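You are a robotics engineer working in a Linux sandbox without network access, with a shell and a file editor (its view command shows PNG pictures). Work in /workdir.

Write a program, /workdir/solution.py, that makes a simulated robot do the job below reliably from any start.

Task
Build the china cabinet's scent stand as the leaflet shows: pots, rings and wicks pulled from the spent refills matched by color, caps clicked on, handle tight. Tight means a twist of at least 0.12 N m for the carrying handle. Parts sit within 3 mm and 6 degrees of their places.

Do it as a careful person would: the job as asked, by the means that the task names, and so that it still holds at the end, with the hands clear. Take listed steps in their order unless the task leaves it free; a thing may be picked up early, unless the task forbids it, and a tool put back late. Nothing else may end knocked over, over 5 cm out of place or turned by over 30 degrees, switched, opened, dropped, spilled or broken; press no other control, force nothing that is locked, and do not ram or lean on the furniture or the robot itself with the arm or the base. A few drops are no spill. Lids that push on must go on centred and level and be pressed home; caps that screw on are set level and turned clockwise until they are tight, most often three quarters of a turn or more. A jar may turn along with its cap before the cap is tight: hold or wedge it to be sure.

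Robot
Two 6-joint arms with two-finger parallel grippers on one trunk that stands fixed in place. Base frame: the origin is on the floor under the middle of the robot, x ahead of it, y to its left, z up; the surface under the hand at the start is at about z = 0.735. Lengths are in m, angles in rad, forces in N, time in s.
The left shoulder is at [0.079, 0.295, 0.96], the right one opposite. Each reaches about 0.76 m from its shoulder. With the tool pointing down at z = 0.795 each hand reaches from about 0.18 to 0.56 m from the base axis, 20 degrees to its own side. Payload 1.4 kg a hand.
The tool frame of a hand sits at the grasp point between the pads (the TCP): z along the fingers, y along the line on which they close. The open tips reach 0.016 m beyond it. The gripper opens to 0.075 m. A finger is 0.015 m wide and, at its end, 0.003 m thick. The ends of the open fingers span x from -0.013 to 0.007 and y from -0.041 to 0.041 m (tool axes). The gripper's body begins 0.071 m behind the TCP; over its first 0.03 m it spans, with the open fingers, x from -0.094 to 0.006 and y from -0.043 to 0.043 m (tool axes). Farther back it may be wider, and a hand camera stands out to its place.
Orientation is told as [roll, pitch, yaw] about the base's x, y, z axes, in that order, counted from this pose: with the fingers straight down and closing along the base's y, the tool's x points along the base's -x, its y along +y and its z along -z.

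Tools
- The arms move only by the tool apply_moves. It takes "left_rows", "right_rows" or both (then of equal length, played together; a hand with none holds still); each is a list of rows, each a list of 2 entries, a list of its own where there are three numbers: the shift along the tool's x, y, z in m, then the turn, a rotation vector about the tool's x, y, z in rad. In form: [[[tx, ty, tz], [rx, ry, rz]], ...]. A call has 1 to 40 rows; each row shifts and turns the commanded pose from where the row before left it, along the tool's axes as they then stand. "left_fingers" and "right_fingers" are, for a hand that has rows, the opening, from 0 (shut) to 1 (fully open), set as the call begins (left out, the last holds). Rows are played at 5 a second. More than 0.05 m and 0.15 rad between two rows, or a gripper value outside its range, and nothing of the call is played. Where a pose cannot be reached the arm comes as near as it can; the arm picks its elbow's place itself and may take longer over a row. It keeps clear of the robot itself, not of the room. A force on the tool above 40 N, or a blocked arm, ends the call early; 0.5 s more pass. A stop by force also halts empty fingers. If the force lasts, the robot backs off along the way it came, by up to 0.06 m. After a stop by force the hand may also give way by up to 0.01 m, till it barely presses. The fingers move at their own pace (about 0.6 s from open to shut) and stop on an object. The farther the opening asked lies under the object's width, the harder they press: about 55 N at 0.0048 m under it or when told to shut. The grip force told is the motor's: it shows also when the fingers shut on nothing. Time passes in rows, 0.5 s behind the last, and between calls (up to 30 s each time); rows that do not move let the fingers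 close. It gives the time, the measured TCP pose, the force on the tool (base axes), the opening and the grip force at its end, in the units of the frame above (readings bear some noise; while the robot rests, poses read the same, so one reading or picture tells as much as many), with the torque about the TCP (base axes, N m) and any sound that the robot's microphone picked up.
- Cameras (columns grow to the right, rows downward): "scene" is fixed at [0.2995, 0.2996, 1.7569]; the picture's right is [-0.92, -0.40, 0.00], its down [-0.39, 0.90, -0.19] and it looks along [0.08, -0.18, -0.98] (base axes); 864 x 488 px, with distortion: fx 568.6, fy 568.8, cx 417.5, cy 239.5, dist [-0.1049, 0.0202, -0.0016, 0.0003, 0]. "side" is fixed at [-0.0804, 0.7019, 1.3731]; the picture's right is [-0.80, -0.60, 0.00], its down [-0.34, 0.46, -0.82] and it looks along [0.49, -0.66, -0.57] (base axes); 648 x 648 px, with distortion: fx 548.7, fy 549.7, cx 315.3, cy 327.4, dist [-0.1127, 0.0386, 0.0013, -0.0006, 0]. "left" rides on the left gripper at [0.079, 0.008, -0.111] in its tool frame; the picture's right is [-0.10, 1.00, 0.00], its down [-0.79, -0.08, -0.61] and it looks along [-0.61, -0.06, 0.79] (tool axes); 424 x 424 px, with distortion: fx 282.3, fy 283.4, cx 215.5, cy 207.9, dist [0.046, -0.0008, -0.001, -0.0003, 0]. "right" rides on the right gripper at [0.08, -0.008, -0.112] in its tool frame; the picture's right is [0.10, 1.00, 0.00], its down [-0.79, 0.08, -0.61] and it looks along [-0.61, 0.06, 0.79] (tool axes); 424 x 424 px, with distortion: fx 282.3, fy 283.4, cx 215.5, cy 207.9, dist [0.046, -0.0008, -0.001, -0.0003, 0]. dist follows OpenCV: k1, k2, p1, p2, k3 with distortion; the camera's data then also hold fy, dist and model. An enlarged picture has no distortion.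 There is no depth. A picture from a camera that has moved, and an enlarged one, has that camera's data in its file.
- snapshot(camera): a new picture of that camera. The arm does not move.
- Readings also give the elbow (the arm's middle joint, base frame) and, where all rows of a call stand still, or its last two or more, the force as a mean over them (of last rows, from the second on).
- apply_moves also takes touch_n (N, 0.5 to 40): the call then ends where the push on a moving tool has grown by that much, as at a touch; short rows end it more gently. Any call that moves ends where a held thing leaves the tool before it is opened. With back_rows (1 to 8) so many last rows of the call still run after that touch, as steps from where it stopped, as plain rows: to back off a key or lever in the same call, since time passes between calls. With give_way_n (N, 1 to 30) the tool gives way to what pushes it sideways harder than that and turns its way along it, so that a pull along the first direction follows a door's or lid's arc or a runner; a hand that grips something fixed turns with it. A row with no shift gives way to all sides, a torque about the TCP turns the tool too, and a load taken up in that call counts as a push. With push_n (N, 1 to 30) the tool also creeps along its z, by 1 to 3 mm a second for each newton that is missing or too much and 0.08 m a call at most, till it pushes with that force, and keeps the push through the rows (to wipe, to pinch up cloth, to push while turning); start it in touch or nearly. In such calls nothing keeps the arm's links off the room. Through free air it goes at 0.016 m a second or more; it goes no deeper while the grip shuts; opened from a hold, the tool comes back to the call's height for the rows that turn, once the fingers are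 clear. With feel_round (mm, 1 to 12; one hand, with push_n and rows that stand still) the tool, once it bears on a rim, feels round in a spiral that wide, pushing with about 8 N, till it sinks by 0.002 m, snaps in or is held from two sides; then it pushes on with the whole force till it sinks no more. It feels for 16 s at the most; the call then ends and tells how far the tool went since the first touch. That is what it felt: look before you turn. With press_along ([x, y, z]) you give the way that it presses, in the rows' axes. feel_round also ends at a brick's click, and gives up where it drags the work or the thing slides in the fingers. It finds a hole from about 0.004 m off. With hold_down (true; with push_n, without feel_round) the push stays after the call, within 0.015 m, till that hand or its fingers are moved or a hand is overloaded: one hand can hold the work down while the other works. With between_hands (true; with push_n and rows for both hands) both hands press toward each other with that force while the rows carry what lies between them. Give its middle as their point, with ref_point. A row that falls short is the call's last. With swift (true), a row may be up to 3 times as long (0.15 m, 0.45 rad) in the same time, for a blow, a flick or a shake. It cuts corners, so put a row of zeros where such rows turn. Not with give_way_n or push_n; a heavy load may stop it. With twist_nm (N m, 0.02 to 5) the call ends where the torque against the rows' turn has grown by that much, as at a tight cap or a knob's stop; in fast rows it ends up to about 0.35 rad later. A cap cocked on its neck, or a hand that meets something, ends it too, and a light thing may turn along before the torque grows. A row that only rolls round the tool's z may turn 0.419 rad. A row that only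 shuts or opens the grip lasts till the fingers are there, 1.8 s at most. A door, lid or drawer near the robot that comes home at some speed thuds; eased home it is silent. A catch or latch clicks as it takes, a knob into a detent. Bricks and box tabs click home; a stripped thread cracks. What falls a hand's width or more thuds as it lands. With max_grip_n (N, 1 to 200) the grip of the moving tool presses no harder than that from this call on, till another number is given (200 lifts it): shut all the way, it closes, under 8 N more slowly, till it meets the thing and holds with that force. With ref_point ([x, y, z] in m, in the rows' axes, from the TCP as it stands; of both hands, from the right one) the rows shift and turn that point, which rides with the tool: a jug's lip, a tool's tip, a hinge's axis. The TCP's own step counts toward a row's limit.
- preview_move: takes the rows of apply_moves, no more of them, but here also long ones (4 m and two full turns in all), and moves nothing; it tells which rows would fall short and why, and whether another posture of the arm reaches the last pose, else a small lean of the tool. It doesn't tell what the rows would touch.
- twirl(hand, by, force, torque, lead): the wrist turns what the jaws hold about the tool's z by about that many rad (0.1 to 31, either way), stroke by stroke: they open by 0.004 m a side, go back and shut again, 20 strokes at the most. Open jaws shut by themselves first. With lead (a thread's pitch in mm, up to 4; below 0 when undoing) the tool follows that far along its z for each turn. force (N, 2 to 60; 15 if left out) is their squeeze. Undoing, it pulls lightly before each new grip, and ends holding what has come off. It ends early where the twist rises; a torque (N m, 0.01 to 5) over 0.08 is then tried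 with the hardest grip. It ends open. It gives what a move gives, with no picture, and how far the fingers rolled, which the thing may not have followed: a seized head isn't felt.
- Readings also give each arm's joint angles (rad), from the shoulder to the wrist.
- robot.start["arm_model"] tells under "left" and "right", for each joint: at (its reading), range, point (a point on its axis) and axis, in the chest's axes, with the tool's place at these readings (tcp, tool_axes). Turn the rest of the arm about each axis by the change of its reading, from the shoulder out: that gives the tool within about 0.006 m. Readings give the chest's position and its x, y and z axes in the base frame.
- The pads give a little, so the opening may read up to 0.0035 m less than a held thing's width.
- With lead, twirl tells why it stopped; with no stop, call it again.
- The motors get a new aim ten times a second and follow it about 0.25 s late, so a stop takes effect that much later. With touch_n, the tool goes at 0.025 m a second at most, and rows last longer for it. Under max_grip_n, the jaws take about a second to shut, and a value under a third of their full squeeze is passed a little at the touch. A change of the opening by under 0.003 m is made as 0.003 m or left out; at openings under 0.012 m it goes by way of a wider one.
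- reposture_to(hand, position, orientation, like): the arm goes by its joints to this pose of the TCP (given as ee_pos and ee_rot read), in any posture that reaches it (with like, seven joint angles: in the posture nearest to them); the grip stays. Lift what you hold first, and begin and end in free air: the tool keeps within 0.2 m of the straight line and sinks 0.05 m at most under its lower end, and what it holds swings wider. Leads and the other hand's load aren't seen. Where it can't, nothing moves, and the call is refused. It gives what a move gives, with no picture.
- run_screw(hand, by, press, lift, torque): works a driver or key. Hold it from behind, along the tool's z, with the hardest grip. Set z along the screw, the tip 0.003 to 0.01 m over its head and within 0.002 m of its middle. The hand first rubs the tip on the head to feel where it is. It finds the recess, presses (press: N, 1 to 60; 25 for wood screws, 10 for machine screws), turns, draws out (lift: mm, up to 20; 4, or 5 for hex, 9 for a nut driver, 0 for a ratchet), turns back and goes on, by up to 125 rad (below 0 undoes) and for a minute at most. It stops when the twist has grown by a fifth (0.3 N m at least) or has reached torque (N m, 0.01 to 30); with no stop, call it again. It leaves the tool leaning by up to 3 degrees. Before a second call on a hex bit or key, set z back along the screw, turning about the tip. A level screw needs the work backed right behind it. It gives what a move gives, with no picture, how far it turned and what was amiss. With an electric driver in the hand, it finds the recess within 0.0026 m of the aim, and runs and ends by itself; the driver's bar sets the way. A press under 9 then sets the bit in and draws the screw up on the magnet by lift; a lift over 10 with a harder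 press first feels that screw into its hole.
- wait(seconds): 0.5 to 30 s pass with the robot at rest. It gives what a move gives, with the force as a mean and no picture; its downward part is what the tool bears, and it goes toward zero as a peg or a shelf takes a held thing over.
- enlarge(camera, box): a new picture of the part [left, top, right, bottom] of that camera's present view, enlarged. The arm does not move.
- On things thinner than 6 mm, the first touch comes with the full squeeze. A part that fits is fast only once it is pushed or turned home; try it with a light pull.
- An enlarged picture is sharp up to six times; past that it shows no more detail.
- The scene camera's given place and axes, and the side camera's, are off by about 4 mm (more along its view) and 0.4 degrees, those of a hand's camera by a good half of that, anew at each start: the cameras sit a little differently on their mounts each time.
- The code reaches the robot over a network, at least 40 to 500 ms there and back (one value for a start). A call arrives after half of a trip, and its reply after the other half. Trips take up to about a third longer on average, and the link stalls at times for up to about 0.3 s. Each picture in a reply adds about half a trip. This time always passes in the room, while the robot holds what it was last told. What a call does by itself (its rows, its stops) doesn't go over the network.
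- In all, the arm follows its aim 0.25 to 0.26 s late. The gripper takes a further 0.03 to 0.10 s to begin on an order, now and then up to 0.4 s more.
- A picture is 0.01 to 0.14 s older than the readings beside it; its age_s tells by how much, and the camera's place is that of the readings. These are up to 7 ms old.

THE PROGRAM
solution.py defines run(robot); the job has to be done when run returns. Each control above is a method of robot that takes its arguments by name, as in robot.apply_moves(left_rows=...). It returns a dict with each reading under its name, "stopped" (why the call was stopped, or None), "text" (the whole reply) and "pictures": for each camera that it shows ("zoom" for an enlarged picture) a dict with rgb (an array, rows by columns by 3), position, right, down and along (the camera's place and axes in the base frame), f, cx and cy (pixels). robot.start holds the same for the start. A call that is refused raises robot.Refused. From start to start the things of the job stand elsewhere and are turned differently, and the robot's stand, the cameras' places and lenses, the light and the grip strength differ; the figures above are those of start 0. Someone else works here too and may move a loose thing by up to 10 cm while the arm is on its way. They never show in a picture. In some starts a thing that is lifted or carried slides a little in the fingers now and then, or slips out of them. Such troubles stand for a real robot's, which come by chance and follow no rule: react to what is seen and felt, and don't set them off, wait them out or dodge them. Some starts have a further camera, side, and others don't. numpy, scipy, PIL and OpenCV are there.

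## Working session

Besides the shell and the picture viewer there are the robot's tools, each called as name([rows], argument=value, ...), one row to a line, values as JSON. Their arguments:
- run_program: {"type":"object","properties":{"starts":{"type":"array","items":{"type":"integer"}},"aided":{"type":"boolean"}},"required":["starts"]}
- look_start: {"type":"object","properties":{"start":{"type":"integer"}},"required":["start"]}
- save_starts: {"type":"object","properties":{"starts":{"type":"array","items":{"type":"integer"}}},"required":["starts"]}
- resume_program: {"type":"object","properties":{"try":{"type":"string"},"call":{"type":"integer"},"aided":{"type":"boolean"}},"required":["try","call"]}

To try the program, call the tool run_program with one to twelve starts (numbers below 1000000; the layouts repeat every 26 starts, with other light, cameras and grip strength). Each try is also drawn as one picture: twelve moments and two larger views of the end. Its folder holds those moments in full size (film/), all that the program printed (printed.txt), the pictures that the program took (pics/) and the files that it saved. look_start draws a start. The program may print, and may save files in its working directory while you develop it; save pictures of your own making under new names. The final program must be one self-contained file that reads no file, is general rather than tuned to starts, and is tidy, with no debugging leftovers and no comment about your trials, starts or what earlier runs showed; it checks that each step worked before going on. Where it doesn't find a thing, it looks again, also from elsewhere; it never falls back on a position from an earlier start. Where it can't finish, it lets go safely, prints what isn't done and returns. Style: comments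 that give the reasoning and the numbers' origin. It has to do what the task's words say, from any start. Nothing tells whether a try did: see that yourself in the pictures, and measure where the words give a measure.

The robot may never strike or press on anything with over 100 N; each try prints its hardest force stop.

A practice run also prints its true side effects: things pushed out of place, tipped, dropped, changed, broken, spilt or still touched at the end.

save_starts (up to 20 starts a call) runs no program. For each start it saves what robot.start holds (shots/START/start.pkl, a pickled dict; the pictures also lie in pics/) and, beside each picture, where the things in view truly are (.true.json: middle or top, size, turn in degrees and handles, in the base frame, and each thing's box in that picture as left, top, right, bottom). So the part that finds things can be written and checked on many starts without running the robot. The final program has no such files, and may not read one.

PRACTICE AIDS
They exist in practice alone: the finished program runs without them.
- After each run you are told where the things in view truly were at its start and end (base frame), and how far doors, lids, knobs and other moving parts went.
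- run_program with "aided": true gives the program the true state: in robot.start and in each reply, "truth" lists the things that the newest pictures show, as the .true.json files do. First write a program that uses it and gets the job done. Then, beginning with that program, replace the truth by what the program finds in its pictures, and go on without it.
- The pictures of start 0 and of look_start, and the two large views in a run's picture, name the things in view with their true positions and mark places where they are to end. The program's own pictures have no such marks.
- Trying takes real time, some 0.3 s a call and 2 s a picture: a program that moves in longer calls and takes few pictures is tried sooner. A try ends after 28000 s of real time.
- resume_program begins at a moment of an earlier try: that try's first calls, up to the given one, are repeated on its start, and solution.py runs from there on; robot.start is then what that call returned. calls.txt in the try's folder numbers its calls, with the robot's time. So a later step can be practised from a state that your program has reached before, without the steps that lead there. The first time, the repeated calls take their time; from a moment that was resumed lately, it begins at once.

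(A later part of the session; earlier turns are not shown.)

run_program(starts=[292,1,4,7,11,14,16,19])

```text
start 292: the program ran to its end; ended at 1242 s after 379 calls; force stops 0; side effects: none; picture: runs/056_start292/film.png
truly, at the start (base frame, m): yellow scent pot middle [0.35, -0.048, 0.773], turned -90.0 degrees; yellow wick middle [0.365, 0.332, 0.788], turned -99.0 degrees; purple scent pot middle [0.39, 0.245, 0.773], turned -166.0 degrees; purple wick middle [0.365, -0.138, 0.788], turned -93.0 degrees; red scent pot middle [0.419, -0.048, 0.773], turned -139.0 degrees; red wick middle [0.44, 0.427, 0.788], turned -87.0 degrees; green scent pot middle [0.48, 0.233, 0.773], turned 30.0 degrees; green wick middle [0.44, -0.233, 0.788], turned -81.0 degrees; pierced cap middle [0.545, 0.227, 0.764], turned 0.0 degrees; pierced cap middle [0.563, -0.051, 0.759], turned 91.0 degrees; pierced cap middle [0.588, 0.303, 0.759], turned 159.0 degrees; pierced cap middle [0.56, -0.184, 0.759], turned -1.0 degrees; carrying handle middle [0.565, 0.097, 0.808], turned 0.0 degrees; lilac refill bottle middle [0.365, -0.138, 0.773], turned -93.0 degrees; pine refill bottle middle [0.44, -0.233, 0.773], turned -81.0 degrees; lemon refill bottle middle [0.365, 0.332, 0.773], turned -99.0 degrees
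truly, at the end (base frame, m): yellow scent pot middle [0.35, -0.048, 0.773], turned -90.0 degrees; yellow wick middle [0.365, 0.332, 0.788], turned -99.0 degrees; purple scent pot middle [0.39, 0.245, 0.773], turned -166.0 degrees; purple wick middle [0.365, -0.138, 0.788], turned -93.0 degrees; red scent pot middle [0.419, -0.048, 0.773], turned -139.0 degrees; red wick middle [0.44, 0.427, 0.788], turned -87.0 degrees; green scent pot middle [0.48, 0.233, 0.773], turned 30.0 degrees; green wick middle [0.44, -0.233, 0.788], turned -81.0 degrees; pierced cap middle [0.545, 0.227, 0.764], turned 0.0 degrees; pierced cap middle [0.563, -0.051, 0.759], turned 91.0 degrees; pierced cap middle [0.588, 0.303, 0.759], turned 159.0 degrees; pierced cap middle [0.56, -0.184, 0.759], turned -1.0 degrees; carrying handle middle [0.565, 0.097, 0.808], turned 0.0 degrees; lemon refill bottle middle [0.365, 0.332, 0.773], turned -99.0 degrees; cherry refill bottle middle [0.44, 0.427, 0.773], turned -87.0 degrees; pine refill bottle middle [0.44, -0.233, 0.773], turned -81.0 degrees
[   7 t    6 r   86 c  23] SCEN blind purple refill [ 0.361  -0.1453  0.7855]
[   7 t    6 r   86 c  23] SCEN blind green pot [0.4779 0.228  0.7732]
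[  24 t   58 r  137 c  34] Setback: the left hand's camera does not find the stand.
[  64 t  161 r  307 c  87] Setback: the yellow pot is out of reach.
[  98 t  285 r  535 c 169] Setback: the yellow pot is out of reach.
[ 117 t  347 r  655 c 216] Setback: the yellow pot is out of reach.
[ 136 t  413 r  774 c 267] Setback: the yellow pot is out of reach.
[ 155 t  476 r  888 c 315] Setback: the yellow pot is out of reach.
[ 174 t  544 r 1008 c 367] Setback: the yellow pot is out of reach.
[ 193 t  609 r 1127 c 417] Setback: the yellow pot is out of reach.
[ 212 t  676 r 1253 c 468] Setback: the yellow pot is out of reach.
[ 231 t  736 r 1358 c 513] Setback: the yellow pot is out of reach.
[ 250 t  803 r 1493 c 564] Setback: the yellow pot is out of reach.
[ 269 t  875 r 1621 c 621] Setback: the yellow pot is out of reach.
[ 288 t  941 r 1761 c 671] Setback: the yellow pot is out of reach.
[ 307 t 1006 r 1882 c 721] Setback: the yellow pot is out of reach.
[ 326 t 1074 r 2031 c 773] Setback: the yellow pot is out of reach.
[ 345 t 1143 r 2160 c 827] Setback: the yellow pot is out of reach.
[ 364 t 1210 r 2283 c 878] Setback: the yellow pot is out of reach.
[ 379 t 1222 r 2375 c 920] Not done: yellow pot, purple pot, red pot, green pot, yellow wick, purple wick, red wick, green wick, yellow cap, purple cap, red cap, green cap, handle

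start 1: the program ran to its end; ended at 1533 s after 826 calls; force stops 0; side effects: none; picture: runs/056_start1/film.png
truly, at the start (base frame, m): yellow scent pot middle [0.33, -0.066, 0.773], turned 96.0 degrees; yellow wick middle [0.365, 0.332, 0.788], turned -99.0 degrees; purple scent pot middle [0.315, 0.22, 0.773], turned -9.0 degrees; purple wick middle [0.365, -0.138, 0.788], turned -93.0 degrees; red scent pot middle [0.481, -0.059, 0.773], turned -56.0 degrees; red wick middle [0.44, 0.427, 0.788], turned -87.0 degrees; green scent pot middle [0.41, 0.246, 0.773], turned 2.0 degrees; green wick middle [0.44, -0.233, 0.788], turned -81.0 degrees; pierced cap middle [0.524, 0.226, 0.759], turned 46.0 degrees; pierced cap middle [0.573, 0.023, 0.759], turned -27.0 degrees; pierced cap middle [0.496, 0.289, 0.759], turned 0.0 degrees; pierced cap middle [0.574, -0.09, 0.759], turned 27.0 degrees; carrying handle middle [0.565, 0.097, 0.808], turned 0.0 degrees; lemon refill bottle middle [0.365, 0.332, 0.773], turned -99.0 degrees; marble scent stand middle [0.43, 0.097, 0.758], turned -90.0 degrees; pine refill bottle middle [0.44, -0.233, 0.773], turned -81.0 degrees
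truly, at the end (base frame, m): yellow scent pot middle [0.475, 0.138, 0.789], turned 119.0 degrees; yellow wick middle [0.474, 0.139, 0.807], turned -126.0 degrees; purple scent pot middle [0.473, 0.052, 0.789], turned -33.0 degrees; purple wick middle [0.473, 0.053, 0.807], turned -58.0 degrees; red scent pot middle [0.389, 0.14, 0.789], turned -45.0 degrees; red wick middle [0.389, 0.139, 0.807], turned -131.0 degrees; green scent pot middle [0.388, 0.054, 0.789], turned -23.0 degrees; green wick middle [0.388, 0.053, 0.807], turned -51.0 degrees; pierced cap middle [0.473, 0.052, 0.832], turned 161.0 degrees; pierced cap middle [0.388, 0.054, 0.832], turned -145.0 degrees; pierced cap middle [0.475, 0.138, 0.832], turned -169.0 degrees; pierced cap middle [0.389, 0.14, 0.832], turned 107.0 degrees; carrying handle middle [0.43, 0.096, 0.827], turned 35.0 degrees; lemon refill bottle middle [0.366, 0.333, 0.773], turned -102.0 degrees; cherry refill bottle middle [0.441, 0.426, 0.773], turned -89.0 degrees; pine refill bottle middle [0.439, -0.232, 0.773], turned -81.0 degrees
[ 826 t 1530 r 2675 c 297] The scent stand is built.

start 4: the program ran to its end; ended at 1862 s after 883 calls; force stops 0; side effects: none; picture: runs/056_start4/film.png
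truly, at the start (base frame, m): yellow scent pot middle [0.347, -0.167, 0.773], turned -90.0 degrees; yellow wick middle [0.365, 0.232, 0.788], turned -99.0 degrees; purple scent pot middle [0.35, 0.142, 0.773], turned -90.0 degrees; purple wick middle [0.365, -0.238, 0.788], turned -93.0 degrees; red scent pot middle [0.498, -0.141, 0.773], turned -35.0 degrees; red wick middle [0.44, 0.327, 0.788], turned -87.0 degrees; green scent pot middle [0.475, 0.125, 0.773], turned 172.0 degrees; green wick middle [0.44, -0.333, 0.788], turned -81.0 degrees; pierced cap middle [0.545, 0.127, 0.764], turned 0.0 degrees; pierced cap middle [0.561, -0.058, 0.759], turned -113.0 degrees; pierced cap middle [0.645, 0.126, 0.751], turned -42.0 degrees; pierced cap middle [0.524, -0.216, 0.759], turned -69.0 degrees; carrying handle middle [0.565, -0.003, 0.808], turned 0.0 degrees; lemon refill bottle middle [0.365, 0.232, 0.773], turned -99.0 degrees; lilac refill bottle middle [0.365, -0.238, 0.773], turned -93.0 degrees; marble scent stand middle [0.43, -0.003, 0.758], turned -90.0 degrees
truly, at the end (base frame, m): yellow scent pot middle [0.474, 0.04, 0.789], turned -66.0 degrees; yellow wick middle [0.475, 0.041, 0.807], turned -120.0 degrees; purple scent pot middle [0.473, -0.046, 0.789], turned -114.0 degrees; purple wick middle [0.473, -0.047, 0.807], turned -77.0 degrees; red scent pot middle [0.388, 0.041, 0.789], turned -12.0 degrees; red wick middle [0.387, 0.04, 0.807], turned -116.0 degrees; green scent pot middle [0.387, -0.046, 0.789], turned 148.0 degrees; green wick middle [0.387, -0.046, 0.807], turned -35.0 degrees; pierced cap middle [0.474, 0.04, 0.832], turned -42.0 degrees; pierced cap middle [0.388, 0.041, 0.832], turned 150.0 degrees; pierced cap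 middle [0.387, -0.046, 0.832], turned -42.0 degrees; pierced cap middle [0.473, -0.046, 0.832], turned -97.0 degrees; carrying handle middle [0.43, -0.003, 0.827], turned 41.0 degrees; lilac refill bottle middle [0.367, -0.238, 0.773], turned -96.0 degrees; pine refill bottle middle [0.44, -0.335, 0.773], turned -72.0 degrees; lemon refill bottle middle [0.365, 0.233, 0.773], turned -99.0 degrees
[   7 t    7 r   73 c  18] SCEN blind cap [ 0.5559 -0.061   0.7594]
[ 490 t 1017 r 1766 c 221] Setback: the cap is not where it was.
[ 883 t 1859 r 3177 c 393] The scent stand is built.

start 7: the program ran to its end; ended at 1748 s after 588 calls; force stops 0; side effects: pot lilac on the floor; picture: runs/056_start7/film.png
truly, at the start (base frame, m): yellow scent pot middle [0.315, -0.011, 0.773], turned 31.0 degrees; yellow wick middle [0.365, 0.382, 0.788], turned -99.0 degrees; purple scent pot middle [0.33, 0.305, 0.773], turned -142.0 degrees; purple wick middle [0.365, -0.088, 0.788], turned -93.0 degrees; red scent pot middle [0.493, 0.027, 0.773], turned 48.0 degrees; red wick middle [0.44, 0.477, 0.788], turned -87.0 degrees; green scent pot middle [0.461, 0.294, 0.773], turned -13.0 degrees; green wick middle [0.44, -0.183, 0.788], turned -81.0 degrees; pierced cap middle [0.605, 0.332, 0.759], turned 93.0 degrees; pierced cap middle [0.553, 0.099, 0.759], turned 170.0 degrees; pierced cap middle [0.516, 0.349, 0.759], turned 180.0 degrees; pierced cap middle [0.651, -0.002, 0.751], turned 61.0 degrees; carrying handle middle [0.565, 0.147, 0.808], turned 0.0 degrees; lilac refill bottle middle [0.365, -0.088, 0.773], turned -93.0 degrees; pine refill bottle middle [0.44, -0.183, 0.773], turned -81.0 degrees; lemon refill bottle middle [0.365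, 0.382, 0.773], turned -99.0 degrees
truly, at the end (base frame, m): yellow scent pot middle [0.474, 0.19, 0.789], turned 67.0 degrees; yellow wick middle [0.365, 0.382, 0.788], turned -99.0 degrees; purple scent pot middle [0.532, 1.172, 0.022], turned -27.0 degrees; purple wick middle [0.365, -0.088, 0.788], turned -93.0 degrees; red scent pot middle [0.493, 0.027, 0.773], turned 48.0 degrees; red wick middle [0.44, 0.477, 0.788], turned -87.0 degrees; green scent pot middle [0.461, 0.294, 0.773], turned -13.0 degrees; green wick middle [0.44, -0.183, 0.788], turned -81.0 degrees; pierced cap middle [0.599, 0.332, 0.759], turned -179.0 degrees; pierced cap middle [0.552, 0.093, 0.759], turned -101.0 degrees; pierced cap middle [0.516, 0.348, 0.759], turned -96.0 degrees; pierced cap middle [0.651, -0.002, 0.751], turned 61.0 degrees; carrying handle middle [0.565, 0.147, 0.808], turned 0.0 degrees; lemon refill bottle middle [0.365, 0.382, 0.773], turned -99.0 degrees; cherry refill bottle middle [0.44, 0.477, 0.773], turned -87.0 degrees; pine refill bottle middle [0.44, -0.183, 0.773], turned -81.0 degrees
[   7 t    7 r   82 c  20] SCEN blind yellow pot [ 0.3198 -0.0074  0.7732]
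[   7 t    7 r   82 c  20] SCEN blind cap [0.6135 0.3391 0.7594]
[  94 t  193 r  336 c  65] Setback: the left arm stopped: stopped in row 4 (left hand): the held thing left the tool; the commanded pose is now the measured one.
[ 112 t  230 r  447 c  86] Setback: the purple pot has shifted in the fingers.
[ 151 t  319 r  655 c 133] Setback: the purple pot is not where it was.
[ 172 t  369 r  742 c 162] Setback: the purple pot is not where it was.
[ 193 t  417 r  821 c 191] Setback: the purple pot is not where it was.
[ 214 t  470 r  929 c 223] Setback: the purple pot is not where it was.
[ 236 t  520 r 1003 c 250] Setback: the purple pot is not where it was.
[ 257 t  573 r 1084 c 280] Setback: the purple pot is not where it was.
[ 297 t  724 r 1337 c 369] Setback: the purple pot is not where it was.
[ 337 t  873 r 1587 c 458] Setback: the purple pot is not where it was.
[ 374 t 1009 r 1839 c 546] Setback: the purple pot is not where it was.
[ 414 t 1159 r 2103 c 634] Setback: the purple pot is not where it was.
[ 457 t 1319 r 2355 c 725] Setback: the fingers shut to 0.0 mm on the purple pot.
[ 497 t 1455 r 2552 c 807] Setback: the purple pot is not where it was.
[ 536 t 1587 r 2733 c 882] Setback: the purple pot is not where it was.
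[ 573 t 1714 r 2904 c 956] Setback: the purple pot is not where it was.
[ 588 t 1727 r 2967 c 989] Not done: purple pot, red pot, green pot, yellow wick, purple wick, red wick, green wick, yellow cap, purple cap, red cap, green cap, handle

start 11: the program ran to its end; ended at 1491 s after 800 calls; force stops 0; side effects: none; picture: runs/056_start11/film.png
truly, at the start (base frame, m): yellow scent pot middle [0.319, -0.052, 0.773], turned 56.0 degrees; yellow wick middle [0.365, 0.332, 0.788], turned -99.0 degrees; purple scent pot middle [0.363, 0.24, 0.773], turned 77.0 degrees; purple wick middle [0.365, -0.138, 0.788], turned -93.0 degrees; red scent pot middle [0.443, -0.023, 0.773], turned -30.0 degrees; red wick middle [0.44, 0.427, 0.788], turned -87.0 degrees; green scent pot middle [0.462, 0.282, 0.773], turned 43.0 degrees; green wick middle [0.44, -0.233, 0.788], turned -81.0 degrees; pierced cap middle [0.606, 0.265, 0.759], turned 45.0 degrees; pierced cap middle [0.607, -0.052, 0.759], turned 38.0 degrees; pierced cap middle [0.601, 0.35, 0.759], turned 99.0 degrees; pierced cap middle [0.588, -0.11, 0.759], turned 159.0 degrees; carrying handle middle [0.565, 0.097, 0.808], turned 0.0 degrees; lemon refill bottle middle [0.365, 0.332, 0.773], turned -99.0 degrees; cherry refill bottle middle [0.44, 0.427, 0.773], turned -87.0 degrees; pine refill bottle middle [0.44, -0.233, 0.773], turned -81.0 degrees
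truly, at the end (base frame, m): yellow scent pot middle [0.474, 0.139, 0.789], turned 91.0 degrees; yellow wick middle [0.474, 0.138, 0.807], turned -135.0 degrees; purple scent pot middle [0.472, 0.053, 0.789], turned 52.0 degrees; purple wick middle [0.471, 0.053, 0.807], turned -63.0 degrees; red scent pot middle [0.387, 0.14, 0.789], turned -15.0 degrees; red wick middle [0.386, 0.141, 0.807], turned -138.0 degrees; green scent pot middle [0.386, 0.054, 0.789], turned 6.0 degrees; green wick middle [0.386, 0.053, 0.807], turned -50.0 degrees; pierced cap middle [0.472, 0.053, 0.832], turned 71.0 degrees; pierced cap middle [0.386, 0.054, 0.832], turned 71.0 degrees; pierced cap middle [0.474, 0.139, 0.832], turned 83.0 degrees; pierced cap middle [0.387, 0.14, 0.832], turned 23.0 degrees; carrying handle middle [0.429, 0.096, 0.827], turned 34.0 degrees; lemon refill bottle middle [0.365, 0.329, 0.773], turned -126.0 degrees; cherry refill bottle middle [0.439, 0.429, 0.773], turned -85.0 degrees; pine refill bottle middle [0.443, -0.231, 0.773], turned -87.0 degrees
[ 180 t  299 r  542 c  83] Setback: the right arm stopped: stopped in row 7 (right hand): the held thing left the tool; the commanded pose is now the measured one.
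[ 800 t 1490 r 2800 c 392] The scent stand is built.

start 14: the program ran to its end; ended at 1824 s after 975 calls; force stops 0; side effects: none; picture: runs/056_start14/film.png
truly, at the start (base frame, m): yellow scent pot middle [0.37, -0.026, 0.773], turned 139.0 degrees; yellow wick middle [0.365, 0.332, 0.788], turned -99.0 degrees; purple scent pot middle [0.306, 0.221, 0.773], turned 152.0 degrees; purple wick middle [0.365, -0.138, 0.788], turned -93.0 degrees; red scent pot middle [0.493, -0.016, 0.773], turned 8.0 degrees; red wick middle [0.44, 0.427, 0.788], turned -87.0 degrees; green scent pot middle [0.476, 0.256, 0.773], turned 48.0 degrees; green wick middle [0.44, -0.233, 0.788], turned -81.0 degrees; pierced cap middle [0.602, 0.213, 0.759], turned -96.0 degrees; pierced cap middle [0.573, -0.011, 0.759], turned -146.0 degrees; pierced cap middle [0.522, 0.335, 0.759], turned -148.0 degrees; pierced cap middle [0.604, -0.093, 0.759], turned 116.0 degrees; carrying handle middle [0.565, 0.097, 0.808], turned 0.0 degrees; lilac refill bottle middle [0.365, -0.138, 0.773], turned -93.0 degrees; lemon refill bottle middle [0.365, 0.332, 0.773], turned -99.0 degrees; marble scent stand middle [0.43, 0.097, 0.758], turned -90.0 degrees
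truly, at the end (base frame, m): yellow scent pot middle [0.474, 0.139, 0.789], turned 145.0 degrees; yellow wick middle [0.474, 0.139, 0.807], turned -126.0 degrees; purple scent pot middle [0.473, 0.053, 0.789], turned 104.0 degrees; purple wick middle [0.473, 0.052, 0.807], turned -66.0 degrees; red scent pot middle [0.388, 0.141, 0.789], turned 22.0 degrees; red wick middle [0.388, 0.141, 0.807], turned -133.0 degrees; green scent pot middle [0.387, 0.055, 0.789], turned 8.0 degrees; green wick middle [0.388, 0.054, 0.807], turned -48.0 degrees; pierced cap middle [0.473, 0.053, 0.832], turned -55.0 degrees; pierced cap middle [0.387, 0.055, 0.832], turned -1.0 degrees; pierced cap middle [0.474, 0.139, 0.832], turned 149.0 degrees; pierced cap middle [0.388, 0.141, 0.832], turned -53.0 degrees; carrying handle middle [0.43, 0.097, 0.827], turned 36.0 degrees; lemon refill bottle middle [0.366, 0.335, 0.773], turned -96.0 degrees; cherry refill bottle middle [0.441, 0.43, 0.773], turned -88.0 degrees; pine refill bottle middle [0.446, -0.231, 0.773], turned -81.0 degrees
[   7 t    7 r   82 c  20] SCEN blind cap [0.5961 0.2155 0.7594]
[   7 t    7 r   82 c  20] SCEN blind cap [0.5151 0.338  0.7594]
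[  62 t  128 r  221 c  42] Setback: the yellow pot has shifted in the fingers.
[  80 t  173 r  344 c  70] Setback: the yellow pot has shifted in the fingers.
[  99 t  222 r  478 c  96] Setback: the left arm stopped: stopped in row 9 (left hand): the held thing left the tool; the commanded pose is now the measured one.
[ 975 t 1823 r 3337 c 566] The scent stand is built.

start 16: the program ran to its end; ended at 1651 s after 890 calls; force stops 0; side effects: none; picture: runs/056_start16/film.png
truly, at the start (base frame, m): yellow scent pot middle [0.304, 0.061, 0.773], turned 162.0 degrees; yellow wick middle [0.365, 0.382, 0.788], turned -99.0 degrees; purple scent pot middle [0.368, 0.323, 0.773], turned 87.0 degrees; purple wick middle [0.365, -0.088, 0.788], turned -93.0 degrees; red scent pot middle [0.456, -0.011, 0.773], turned -81.0 degrees; red wick middle [0.44, 0.477, 0.788], turned -87.0 degrees; green scent pot middle [0.441, 0.28, 0.773], turned -157.0 degrees; green wick middle [0.44, -0.183, 0.788], turned -81.0 degrees; pierced cap middle [0.586, 0.3, 0.759], turned -91.0 degrees; pierced cap middle [0.59, 0.084, 0.759], turned -152.0 degrees; pierced cap middle [0.514, 0.363, 0.759], turned -175.0 degrees; pierced cap middle [0.496, -0.073, 0.759], turned 125.0 degrees; carrying handle middle [0.565, 0.147, 0.808], turned 0.0 degrees; lilac refill bottle middle [0.365, -0.088, 0.773], turned -93.0 degrees; marble scent stand middle [0.43, 0.147, 0.758], turned -90.0 degrees; lemon refill bottle middle [0.365, 0.382, 0.773], turned -99.0 degrees
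truly, at the end (base frame, m): yellow scent pot middle [0.474, 0.19, 0.789], turned -161.0 degrees; yellow wick middle [0.474, 0.191, 0.807], turned -124.0 degrees; purple scent pot middle [0.474, 0.104, 0.789], turned 111.0 degrees; purple wick middle [0.474, 0.104, 0.807], turned -69.0 degrees; red scent pot middle [0.387, 0.19, 0.789], turned -69.0 degrees; red wick middle [0.387, 0.19, 0.807], turned -135.0 degrees; green scent pot middle [0.387, 0.105, 0.789], turned 167.0 degrees; pierced cap middle [0.387, 0.19, 0.832], turned 156.0 degrees; pierced cap middle [0.387, 0.105, 0.832], turned 72.0 degrees; pierced cap middle [0.474, 0.19, 0.832], turned -96.0 degrees; pierced cap middle [0.474, 0.104, 0.832], turned 47.0 degrees; carrying handle middle [0.43, 0.147, 0.827], turned 32.0 degrees; lemon refill bottle middle [0.367, 0.381, 0.773], turned -99.0 degrees; cherry refill bottle middle [0.442, 0.478, 0.773], turned -87.0 degrees; pine refill bottle middle [0.441, -0.18, 0.773], turned -84.0 degrees; lilac refill bottle middle [0.364, -0.09, 0.773], turned -92.0 degrees
[   7 t    7 r   80 c  19] SCEN blind cap [0.5063 0.3564 0.7594]
[ 786 t 1415 r 2460 c 365] Setback: the cap is not where it was.
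[ 890 t 1649 r 2844 c 380] The scent stand is built.

start 19: the program ran to its end; ended at 1144 s after 519 calls; force stops 0; side effects: tea napkin was pushed out of place; picture: runs/056_start19/film.png
truly, at the start (base frame, m): yellow scent pot middle [0.366, -0.032, 0.773], turned -173.0 degrees; yellow wick middle [0.415, 0.332, 0.788], turned -99.0 degrees; purple scent pot middle [0.367, 0.255, 0.773], turned -48.0 degrees; purple wick middle [0.415, -0.138, 0.788], turned -93.0 degrees; red scent pot middle [0.471, -0.063, 0.773], turned 5.0 degrees; red wick middle [0.49, 0.427, 0.788], turned -87.0 degrees; green scent pot middle [0.546, 0.217, 0.773], turned 106.0 degrees; green wick middle [0.49, -0.233, 0.788], turned -81.0 degrees; pierced cap middle [0.725, 0.188, 0.751], turned 116.0 degrees; pierced cap middle [0.614, -0.068, 0.759], turned -145.0 degrees; pierced cap middle [0.567, 0.283, 0.759], turned 158.0 degrees; pierced cap middle [0.629, -0.171, 0.759], turned -41.0 degrees; carrying handle middle [0.615, 0.097, 0.808], turned 0.0 degrees; lilac refill bottle middle [0.415, -0.138, 0.773], turned -93.0 degrees; lemon refill bottle middle [0.415, 0.332, 0.773], turned -99.0 degrees; marble scent stand middle [0.48, 0.097, 0.758], turned -90.0 degrees
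truly, at the end (base frame, m): yellow scent pot middle [0.523, 0.14, 0.789], turned -149.0 degrees; yellow wick middle [0.523, 0.141, 0.807], turned -129.0 degrees; purple scent pot middle [0.524, 0.053, 0.789], turned -61.0 degrees; purple wick middle [0.409, -0.051, 0.788], turned 175.0 degrees; red scent pot middle [0.437, 0.141, 0.789], turned 28.0 degrees; red wick middle [0.49, 0.427, 0.788], turned -87.0 degrees; green scent pot middle [0.436, 0.054, 0.789], turned 82.0 degrees; green wick middle [0.49, -0.233, 0.788], turned -81.0 degrees; pierced cap middle [0.725, 0.188, 0.751], turned 116.0 degrees; pierced cap middle [0.611, -0.064, 0.759], turned 126.0 degrees; pierced cap middle [0.568, 0.284, 0.759], turned 75.0 degrees; pierced cap middle [0.628, -0.171, 0.759], turned -125.0 degrees; carrying handle middle [0.615, 0.097, 0.808], turned 0.0 degrees; lemon refill bottle middle [0.416, 0.332, 0.773], turned -102.0 degrees; cherry refill bottle middle [0.49, 0.427, 0.773], turned -87.0 degrees; pine refill bottle middle [0.49, -0.233, 0.773], turned -81.0 degrees
[   7 t    6 r   85 c  21] SCEN blind purple refill [ 0.404  -0.1301  0.7855]
[ 297 t  598 r 1105 c 208] Setback: the purple refill is not where it was.
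[ 351 t  740 r 1375 c 280] Setback: the purple refill is not where it was.
[ 379 t  810 r 1518 c 317] Setback: the purple refill is not where it was.
[ 433 t  950 r 1805 c 390] Setback: the purple refill is not where it was.
[ 454 t  991 r 1863 c 409] Setback: the purple refill is not where it was.
[ 519 t 1144 r 2123 c 465] Not done: purple wick, red wick, green wick, yellow cap, purple cap, red cap, green cap, handle
```

```bash
cd /workdir; cut -c1-190 runs/056_start292/notes.txt | head -50
```

```text
SCEN blind purple refill [ 0.361  -0.1453  0.7855]
SCEN blind green pot [0.4779 0.228  0.7732]
[  12 t    6 r  114 c  33] survey loose 10 built 0 missing ['cap', 'purple refill', 'green pot']
[  24 t   58 r  137 c  34] cal left 1 err deg [ 0.7 -0.3 -0.2 -0.2  0.9 -8.3] shift [-2.9 -0.1  1.7]
Setback: the left hand's camera does not find the stand.
[  34 t   68 r  150 c  35] check stand share 0.87/333 [-0. -0.] -0.0
[  39 t   68 r  246 c  84] survey loose 13 built 0 missing []
[  51 t  136 r  280 c  85] cal left 6 err deg [ 0.8 -0.4  0.1 -0.7  0.8 -8.4] shift [-3.  -0.8  3.5]
[  64 t  161 r  303 c  85] cal right 6 err deg [ 0.7 -0.8  0.2 -1.5  2.6 -0.7] shift [-6.3 -1.2  0.9]
Setback: the yellow pot is out of reach.
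[  74 t  172 r  320 c  88] check stand share 0.86/213 [-0.1 -0.1] -0.0
[  79 t  172 r  436 c 143] survey loose 11 built 0 missing ['cap', 'purple refill']
[  81 t  232 r  465 c 148] search left [0.3569 0.1919 0.743 ] ['cap', 'purple refill']
[  83 t  239 r  475 c 152] search left [0.5369 0.1914 0.743 ] ['cap', 'purple refill']
[  86 t  251 r  489 c 156] search right [ 0.5364 -0.0086  0.743 ] ['purple refill']
[  88 t  257 r  496 c 157] search right [ 0.3564 -0.0081  0.743 ] ['purple refill']
[  91 t  266 r  509 c 160] search left [0.3574 0.3919 0.743 ] ['purple refill']
[  93 t  270 r  516 c 164] search left [0.5374 0.3914 0.743 ] ['purple refill']
[  96 t  281 r  526 c 165] search right [ 0.5359 -0.2086  0.743 ] ['purple refill']
[  98 t  285 r  534 c 168] search right [ 0.3559 -0.2081  0.743 ] []
Setback: the yellow pot is out of reach.
[ 108 t  296 r  549 c 170] check stand share 0.89/272 [-0.1 -0.2] -0.1
[ 113 t  296 r  629 c 212] survey loose 11 built 0 missing ['cap', 'purple refill']
[ 115 t  343 r  647 c 213] search right [ 0.3559 -0.2081  0.743 ] ['cap']
[ 117 t  347 r  653 c 215] search right [ 0.5364 -0.0086  0.743 ] []
Setback: the yellow pot is out of reach.
[ 127 t  359 r  671 c 217] check stand share 0.86/275 [-0.1 -0.1] -0.0
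[ 132 t  359 r  747 c 262] survey loose 11 built 0 missing ['purple refill', 'cap']
[ 134 t  408 r  767 c 264] search right [ 0.3559 -0.2081  0.743 ] ['cap']
[ 136 t  413 r  773 c 266] search right [ 0.5364 -0.0086  0.743 ] []
Setback: the yellow pot is out of reach.
[ 146 t  425 r  788 c 268] check stand share 0.89/272 [-0.1 -0.1] -0.0
[ 151 t  425 r  857 c 310] survey loose 11 built 0 missing ['purple refill', 'cap']
[ 153 t  472 r  874 c 312] search right [ 0.3559 -0.2081  0.743 ] ['cap']
[ 155 t  476 r  885 c 314] search right [ 0.5364 -0.0086  0.743 ] []
Setback: the yellow pot is out of reach.
[ 165 t  488 r  904 c 316] check stand share 0.88/275 [-0.1 -0.1] -0.1
[ 170 t  488 r  978 c 362] survey loose 11 built 0 missing ['purple refill', 'cap']
[ 172 t  540 r 1000 c 364] search right [ 0.3559 -0.2081  0.743 ] ['cap']
[ 174 t  544 r 1007 c 366] search right [ 0.5364 -0.0086  0.743 ] []
Setback: the yellow pot is out of reach.
[ 184 t  556 r 1022 c 368] check stand share 0.88/275 [-0.1 -0.1] -0.0
[ 189 t  556 r 1091 c 412] survey loose 11 built 0 missing ['purple refill', 'cap']
[ 191 t  604 r 1115 c 414] search right [ 0.3559 -0.2081  0.743 ] ['cap']
[ 193 t  609 r 1125 c 416] search right [ 0.5364 -0.0086  0.743 ] []
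Setback: the yellow pot is out of reach.
[ 203 t  621 r 1142 c 418] check stand share 0.87/275 [-0.1 -0.1] -0.0
[ 208 t  621 r 1226 c 464] survey loose 11 built 0 missing ['purple refill', 'cap']
[ 210 t  672 r 1246 c 465] search right [ 0.3559 -0.2081  0.743 ] ['cap']
[ 212 t  676 r 1252 c 467] search right [ 0.5364 -0.0086  0.743 ] []
```

```bash
cd /workdir; cut -c1-200 runs/056_start7/notes.txt | sed -n '18,60p'
```

```text
[  69 t  139 r  226 c  37] lowered yellow pot height 0.9 miss [ 1.4 -0.2]
[  72 t  142 r  230 c  37]   stand left moved [-0.2  1.1 -0.6]
[  73 t  142 r  231 c  37]   close left yellow pot  score 0.87 share 0.77/222 moved [0.5 0.1 0.3] [-0.2 -0.5  0. ] no truth
[  73 t  142 r  231 c  37] left yellow pot off seat [ 0.8 -0.   0.3]
[  79 t  147 r  241 c  39] check stand share 0.72/512 [ 0.1 -0. ] -0.1
[  84 t  147 r  304 c  62] survey loose 11 built 1 missing ['cap']
[  87 t  180 r  321 c  64] search left [0.5463 0.2504 0.743 ] []
[  87 t  180 r  322 c  64] plan purple pot left cost 0.0 at [0.3348 0.3108 0.7732] rest None
[  90 t  186 r  327 c  65]   close left purple pot  score 0.85 share 0.84/223 moved [2.1 2.1 2.3] [ 0.4 -0.3 -0. ] no truth
[  93 t  191 r  333 c  65] clasp left purple pot lean 20 w 0.0418
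[  94 t  193 r  336 c  65] STOP left [ 0.026   0.056   2.47    0.241  -0.0432 -0.164 ] 4 [ 0.0244  0.0472  2.4723  0.243  -0.0414 -0.1667] ['stopped in row 4 (left hand): the held thing left the tool;
Setback: the left arm stopped: stopped in row 4 (left hand): the held thing left the tool; the commanded pose is now the measured one.
[ 104 t  201 r  354 c  66] check stand share 0.73/513 [ 0.1 -0. ] -0.1
[ 109 t  201 r  419 c  85] survey loose 10 built 1 missing ['cap']
[ 111 t  230 r  444 c  86]   stand left moved [0.7 0.3 0.3]
[ 112 t  230 r  447 c  86]   close left purple pot held score 0.30 share 0.26/164 moved [-6.6  2.9 -8.3] [ 4.4  9.2 -0. ] no truth
Setback: the purple pot has shifted in the fingers.
[ 122 t  242 r  475 c  88] check stand share 0.72/513 [0.1 0. ] -0.1
[ 127 t  242 r  519 c 106] survey loose 10 built 1 missing ['cap']
[ 129 t  271 r  537 c 107]   close left purple pot held score 0.21 share 0.27/145 moved [ 0.2 -0.5  1.3] [0.2 1.9 0. ] no truth
[ 133 t  280 r  559 c 107] down left purple pot [ 0.4378 -0.0024  0.743 ]
[ 139 t  284 r  573 c 108] check stand share 0.71/513 [0.  0.1] -0.2
[ 144 t  284 r  629 c 128] survey loose 11 built 1 missing ['cap']
[ 147 t  313 r  644 c 130] search left [0.5463 0.2504 0.743 ] []
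[ 147 t  313 r  645 c 130] plan purple pot left cost 0.0 at [0.4838 0.1097 0.7892] rest None
[ 150 t  319 r  650 c 130]   close left purple pot  score 0.32 share 0.21/223 moved [-1.1  0.9 -1. ] [-0.3  0.2 -0. ] no truth
[ 151 t  319 r  655 c 133]   close left purple pot  score 0.36 share 0.24/223 moved [ 5.2  3.6 -0.4] [-0.5 17.8 -0. ] no truth
Setback: the purple pot is not where it was.
[ 161 t  332 r  670 c 134] check stand share 0.70/464 [0.1 0.1] -0.2
[ 166 t  332 r  722 c 157] survey loose 11 built 1 missing ['cap']
[ 168 t  363 r  733 c 159] search left [0.5463 0.2504 0.743 ] []
[ 168 t  363 r  733 c 159] plan purple pot left cost 0.0 at [0.402  0.1895 0.7892] rest None
[ 171 t  369 r  739 c 160]   close left purple pot  score 0.26 share 0.18/213 moved [ 5.2 15.1  7.2] [-0.7 -0.1 -0. ] no truth
[ 172 t  369 r  742 c 162]   close left purple pot  score 0.29 share 0.22/209 moved [ 4.8 15.4  3.1] [ -0.4 -13.3   0. ] no truth
Setback: the purple pot is not where it was.
[ 182 t  381 r  757 c 163] check stand share 0.72/463 [ 0. -0.] -0.2
[ 187 t  381 r  798 c 186] survey loose 11 built 1 missing ['cap']
[ 189 t  411 r  811 c 188] search left [0.5463 0.2504 0.743 ] []
[ 189 t  411 r  812 c 188] plan purple pot left cost 0.0 at [0.4857 0.1079 0.7892] rest None
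[ 192 t  417 r  818 c 188]   close left purple pot  score 0.34 share 0.19/226 moved [ 2.5 -2.  -2.9] [-0.3  1.   0. ] no truth
[ 193 t  417 r  821 c 191]   close left purple pot  score 0.41 share 0.26/223 moved [ 0.6 -2.3 -2.3] [ 3.1 18.5  0. ] no truth
Setback: the purple pot is not where it was.
[ 203 t  430 r  836 c 192] check stand share 0.69/460 [0.1 0.2] -0.1
```

```bash
cd /workdir; cut -c1-200 runs/056_start19/notes.txt | awk '{print}' | grep -v "search \(left\|right\)" | sed -n '/\[ 2[6-9][0-9] /,$p' | head -90
```

```text
[ 261 t  512 r  939 c 168]   close left purple refill  score 0.47 share 0.22/137 moved [-18.3   1.2   0.9] [ 0.5  0.2 -8.1] no truth
[ 262 t  512 r  941 c 169]   close left purple refill  score 0.52 share 0.31/144 moved [-6.6  0.8 -8.6] [  5.4   2.7 -14.2] no truth
[ 262 t  512 r  941 c 169] rake left purple refill [0.7313 0.5776 0.7557] [0.7313 0.5776 0.7557] [ 0.8789  0.3635 -0.309 ]
[ 272 t  525 r  983 c 170] check stand share 0.62/824 [ 0.4 -0.8] -0.2
[ 272 t  525 r 1001 c 186] survey loose 9 built 5 missing []
[ 272 t  525 r 1001 c 186] plan purple refill left cost 0.4 at [0.6955 0.5328 0.7557] rest [ 0.3669 -0.0125  0.7668]
[ 275 t  550 r 1018 c 187]   close left purple refill  score 0.40 share 0.32/76 moved [-9.1 -3.7  6.8] [ -2.3   3.3 -11.5] no truth
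[ 276 t  550 r 1020 c 187]   close left purple refill  score 0.56 share 0.47/76 moved [-6.6  5.1  0.5] [-12.4  12.3  10.6] no truth
[ 276 t  550 r 1020 c 187] replan red refill False
[ 276 t  550 r 1020 c 187] plan purple refill left cost 0.0 at [0.4829 0.4323 0.7855] rest None
[ 279 t  555 r 1025 c 188]   close left purple refill  score 0.89 share 0.73/146 moved [-4.2  4.3 -0.8] [ 0.9 -1.9 -0. ] no truth
[ 279 t  555 r 1025 c 188] replan red refill False
[ 282 t  562 r 1032 c 189]   close left purple refill  score 0.45 share 0.37/75 moved [-8.   5.7  0.8] [ 0.7 -0.1  9.8] no truth
[ 283 t  562 r 1034 c 189]   close left purple refill  score 0.52 share 0.41/76 moved [  0.5   0.4 -15.7] [-8.8 10.  10.5] no truth
[ 283 t  562 r 1034 c 189] rake left purple refill [0.6889 0.5378 0.7562] [0.6889 0.5378 0.7562] [ 0.6841  0.2587 -0.682 ]
[ 293 t  574 r 1067 c 191] check stand share 0.61/832 [ 0.4 -0.8] -0.2
[ 293 t  574 r 1085 c 206] survey loose 9 built 5 missing []
[ 293 t  574 r 1086 c 207] plan purple refill left cost 0.4 at [0.6722 0.5208 0.7557] rest [ 0.3684 -0.0152  0.7642]
[ 296 t  598 r 1103 c 207]   close left purple refill  score 0.45 share 0.33/76 moved [-3.4 15.7  1.4] [-3.9  1.9 14.9] no truth
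[ 297 t  598 r 1105 c 208]   close left purple refill  score 0.51 share 0.41/76 moved [-4.2  4.8  9.4] [-7.6  6.5 15.7] no truth
Setback: the purple refill is not where it was.
[ 307 t  609 r 1121 c 209] check stand share 0.61/820 [ 0.4 -0.8] -0.2
[ 307 t  609 r 1151 c 226] survey loose 9 built 5 missing []
[ 310 t  635 r 1170 c 227]   close left purple refill  score 0.38 share 0.31/88 moved [-12.5  -4.5   0.7] [  2.2   0.5 -22.2] no truth
[ 311 t  635 r 1172 c 227]   close left purple refill  score 0.42 share 0.31/94 moved [-8.4 -2.7 -4.7] [17.9 11.2 -3.3] no truth
[ 311 t  635 r 1172 c 227] rake left purple refill [0.6811 0.5504 0.7557] [0.6811 0.5504 0.7557] [ 0.6783  0.2735 -0.682 ]
[ 321 t  648 r 1198 c 229] check stand share 0.61/823 [ 0.4 -0.7] -0.2
[ 321 t  648 r 1218 c 244] survey loose 9 built 5 missing []
[ 323 t  670 r 1234 c 245]   close left purple refill  score 0.47 share 0.29/90 moved [-1.5 -5.5  0.2] [-1.4 -0.6  5.2] no truth
[ 324 t  670 r 1237 c 245]   close left purple refill  score 0.50 share 0.33/90 moved [-4.6 -5.8 -1.9] [-17.7  -5.6  10.3] no truth
[ 324 t  670 r 1237 c 245] rake left purple refill [0.5653 0.5574 0.7557] [0.5653 0.5574 0.7557] [ 0.5962  0.3037 -0.7431]
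[ 334 t  682 r 1268 c 247] check stand share 0.61/826 [ 0.4 -0.8] -0.2
[ 334 t  682 r 1284 c 262] survey loose 9 built 5 missing []
[ 336 t  705 r 1301 c 263]   close left purple refill  score 0.58 share 0.35/94 moved [-9.   2.5 -0.5] [ 0.4  0.7 10. ] no truth
[ 337 t  705 r 1303 c 264]   close left purple refill  score 0.58 share 0.41/91 moved [-2.9  5.  -3.2] [-8.6 -8.   6.6] no truth
[ 337 t  705 r 1303 c 264] rake left purple refill [0.5944 0.5185 0.7637] [0.5944 0.5185 0.7637] [ 0.6194  0.2532 -0.7431]
[ 347 t  717 r 1333 c 265] check stand share 0.61/822 [ 0.4 -0.8] -0.2
[ 347 t  717 r 1356 c 279] survey loose 9 built 5 missing []
[ 347 t  717 r 1357 c 280] plan purple refill left cost 0.4 at [0.6466 0.5161 0.7557] rest [ 0.3669 -0.0125  0.7668]
[ 350 t  740 r 1374 c 280]   close left purple refill  score 0.40 share 0.37/76 moved [ 3.7 -6.4  1.4] [  0.1   4.1 -13. ] no truth
[ 351 t  740 r 1375 c 280]   close left purple refill  score 0.40 share 0.50/76 moved [-3.7 -5.9  1.6] [ -1.7   8.4 -11.6] no truth
Setback: the purple refill is not where it was.
[ 361 t  749 r 1390 c 282] check stand share 0.62/827 [ 0.4 -0.8] -0.2
[ 361 t  749 r 1415 c 296] survey loose 9 built 5 missing []
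[ 364 t  772 r 1433 c 297]   close left purple refill  score 0.44 share 0.39/92 moved [ 8.7 -8.5 -1.5] [ 3.1  0.8 11.1] no truth
[ 365 t  772 r 1435 c 298]   close left purple refill  score 0.44 share 0.35/93 moved [-1.6  1.4 -1.8] [ 4.8  0.2 -9.5] no truth
[ 365 t  772 r 1435 c 298] rake left purple refill [0.5994 0.5314 0.7557] [0.5994 0.5314 0.7557] [ 0.6149  0.2638 -0.7431]
[ 375 t  785 r 1470 c 300] check stand share 0.61/821 [ 0.5 -0.8] -0.2
[ 375 t  785 r 1495 c 315] survey loose 9 built 5 missing []
[ 375 t  785 r 1496 c 316] plan purple refill left cost 1.7 at [0.5589 0.5376 0.7637] rest [0.4593 0.2532 0.7684]
[ 378 t  810 r 1516 c 316]   close left purple refill  score 0.55 share 0.30/96 moved [-9.7 -4.4  0.4] [-0.5 -0.1  8.3] no truth
[ 379 t  810 r 1518 c 317]   close left purple refill  score 0.56 share 0.26/121 moved [-7.3  1.9 -2.4] [-7.3 -1.1 -0.5] no truth
Setback: the purple refill is not where it was.
[ 389 t  822 r 1529 c 318] check stand share 0.60/822 [ 0.4 -0.8] -0.2
[ 389 t  822 r 1551 c 334] survey loose 9 built 5 missing []
[ 392 t  846 r 1569 c 335]   close left purple refill  score 0.44 share 0.22/96 moved [ 1.8 -5.7 -3.2] [ 1.  -0.3  3.5] no truth
[ 393 t  846 r 1571 c 336]   close left purple refill  score 0.48 share 0.36/90 moved [13.8  0.7  0.5] [  1.   -0.3 -15.3] no truth
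[ 393 t  846 r 1571 c 336] rake left purple refill [0.5723 0.5248 0.7557] [0.5723 0.5248 0.7557] [ 0.6127  0.2689 -0.7431]
[ 403 t  858 r 1609 c 337] check stand share 0.60/822 [ 0.4 -0.8] -0.2
[ 403 t  858 r 1630 c 352] survey loose 9 built 5 missing []
[ 405 t  881 r 1648 c 353]   close left purple refill  score 0.45 share 0.28/89 moved [-12.4  -3.8  -5.2] [-0.2  1.1 -7.6] no truth
[ 406 t  881 r 1650 c 354]   close left purple refill  score 0.47 share 0.38/81 moved [-15.7  -4.3  -6. ] [ -3.6   9.5 -11.6] no truth
[ 406 t  881 r 1650 c 354] rake left purple refill [0.6067 0.5075 0.7557] [0.6067 0.5075 0.7557] [ 0.6256  0.2374 -0.7431]
[ 416 t  893 r 1675 c 356] check stand share 0.61/824 [ 0.4 -0.8] -0.1
[ 416 t  893 r 1707 c 371] survey loose 9 built 5 missing []
[ 418 t  916 r 1724 c 373]   close left purple refill  score 0.58 share 0.44/93 moved [ 0.7  6.9 -0.2] [0.4 0.2 6.1] no truth
[ 419 t  916 r 1727 c 373]   close left purple refill  score 0.55 share 0.45/95 moved [-2.8  3.  -1.2] [ 6.9  1.9 -3.3] no truth
[ 419 t  916 r 1727 c 373] rake left purple refill [0.5436 0.5187 0.7557] [0.5443 0.5256 0.7555] [ 0.6096  0.2758 -0.7431]
[ 429 t  928 r 1764 c 375] check stand share 0.61/822 [ 0.4 -0.8] -0.2
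[ 429 t  928 r 1786 c 388] survey loose 9 built 5 missing []
[ 429 t  928 r 1787 c 389] plan purple refill left cost 0.7 at [0.5485 0.5617 0.7557] rest [ 0.369  -0.0154  0.7644]
[ 432 t  950 r 1802 c 389]   close left purple refill  score 0.50 share 0.27/91 moved [ 0.9  7.8 -0.3] [ 0.1 -0.9 -8. ] no truth
[ 433 t  950 r 1805 c 390]   close left purple refill  score 0.51 share 0.43/76 moved [-1.8  2.9  1. ] [-5.9 21.8 -9.7] no truth
Setback: the purple refill is not where it was.
[ 443 t  960 r 1818 c 391] check stand share 0.61/820 [ 0.4 -0.8] -0.2
[ 443 t  960 r 1832 c 405] survey loose 9 built 5 missing []
[ 443 t  960 r 1833 c 405] plan purple refill left cost 0.4 at [0.5856 0.5072 0.7557] rest [ 0.3669 -0.0125  0.7668]
[ 446 t  981 r 1848 c 406]   close left purple refill  score 0.50 share 0.35/82 moved [ 8.8 -0.3 -8.1] [  0.1  -0.9 -10.5] no truth
[ 447 t  981 r 1850 c 406]   close left purple refill  score 0.57 share 0.59/76 moved [ 2.  -4.  -1.5] [ -2.6   8.5 -13.9] no truth
[ 447 t  981 r 1850 c 406] replan red refill False
[ 447 t  981 r 1851 c 406] plan purple refill left cost 0.0 at [0.4829 0.4323 0.7855] rest None
[ 450 t  986 r 1855 c 407]   close left purple refill  score 0.85 share 0.70/146 moved [-4.7  4.1 -1.1] [ 2.  -1.6  0. ] no truth
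[ 450 t  986 r 1856 c 407] replan red refill False
[ 450 t  986 r 1857 c 408] plan purple refill left cost 0.6 at [0.5876 0.5032 0.7542] rest [ 0.3701 -0.0143  0.7681]
[ 453 t  991 r 1862 c 408]   close left purple refill  score 0.43 share 0.33/82 moved [-17.4   4.4  -0.5] [-0.   1.7 -3.1] no truth
[ 454 t  991 r 1863 c 409]   close left purple refill  score 0.45 share 0.41/76 moved [-17.   -1.5  -3.6] [-2.2 16.4 -8.3] no truth
Setback: the purple refill is not where it was.
[ 464 t 1001 r 1877 c 410] check stand share 0.61/820 [ 0.5 -0.8] -0.2
[ 469 t 1001 r 1936 c 435] survey loose 8 built 5 missing ['purple refill']
[ 479 t 1050 r 1977 c 443] plan purple refill right cost 1.7 at [ 0.4084 -0.1532  0.7637] rest [ 0.3992 -0.0472  0.7688]
```

```bash
cd /workdir; sed -n '90,135p' runs/056_start7/calls.txt | cut -c1-220; ls runs/056_start7 runs/056_start7/film | head -40
```

```text
90 186.2 s enlarge
91 187.7 s apply_moves
92 189.0 s apply_moves
93 190.7 s apply_moves
94 192.7 s apply_moves
95 194.0 s wait
96 195.1 s apply_moves
97 196.2 s apply_moves
98 197.3 s apply_moves
99 200.7 s apply_moves
100 200.9 s snapshot
101 201.2 s enlarge
102 201.5 s enlarge
103 201.9 s enlarge
104 202.2 s enlarge
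105 211.6 s snapshot
106 212.0 s enlarge
107 212.3 s enlarge
108 212.6 s enlarge
109 212.9 s enlarge
110 230.5 s apply_moves
111 230.8 s snapshot
112 231.2 s enlarge
113 233.0 s wait
114 234.2 s apply_moves
115 235.3 s apply_moves
116 236.4 s apply_moves
117 241.6 s apply_moves
118 241.8 s snapshot
119 242.2 s enlarge
120 242.5 s enlarge
121 242.8 s enlarge
122 243.2 s enlarge
123 253.6 s snapshot
124 253.9 s enlarge
125 254.3 s enlarge
126 254.6 s enlarge
127 255.0 s enlarge
128 271.1 s apply_moves
129 271.3 s enlarge
130 273.4 s apply_moves
131 276.1 s apply_moves
132 278.0 s apply_moves
133 279.5 s apply_moves
134 284.1 s apply_moves
135 284.3 s snapshot
runs/056_start7:
calls.txt
film
film.png
log.pkl
notes.txt
pics
printed.txt
solution.py

runs/056_start7/film:
00_0s.png
01_98s.png
02_201s.png
03_381s.png
04_585s.png
05_756s.png
06_956s.png
07_1173s.png
08_1426s.png
09_1580s.png
10_1708s.png
11_1748s.png
```

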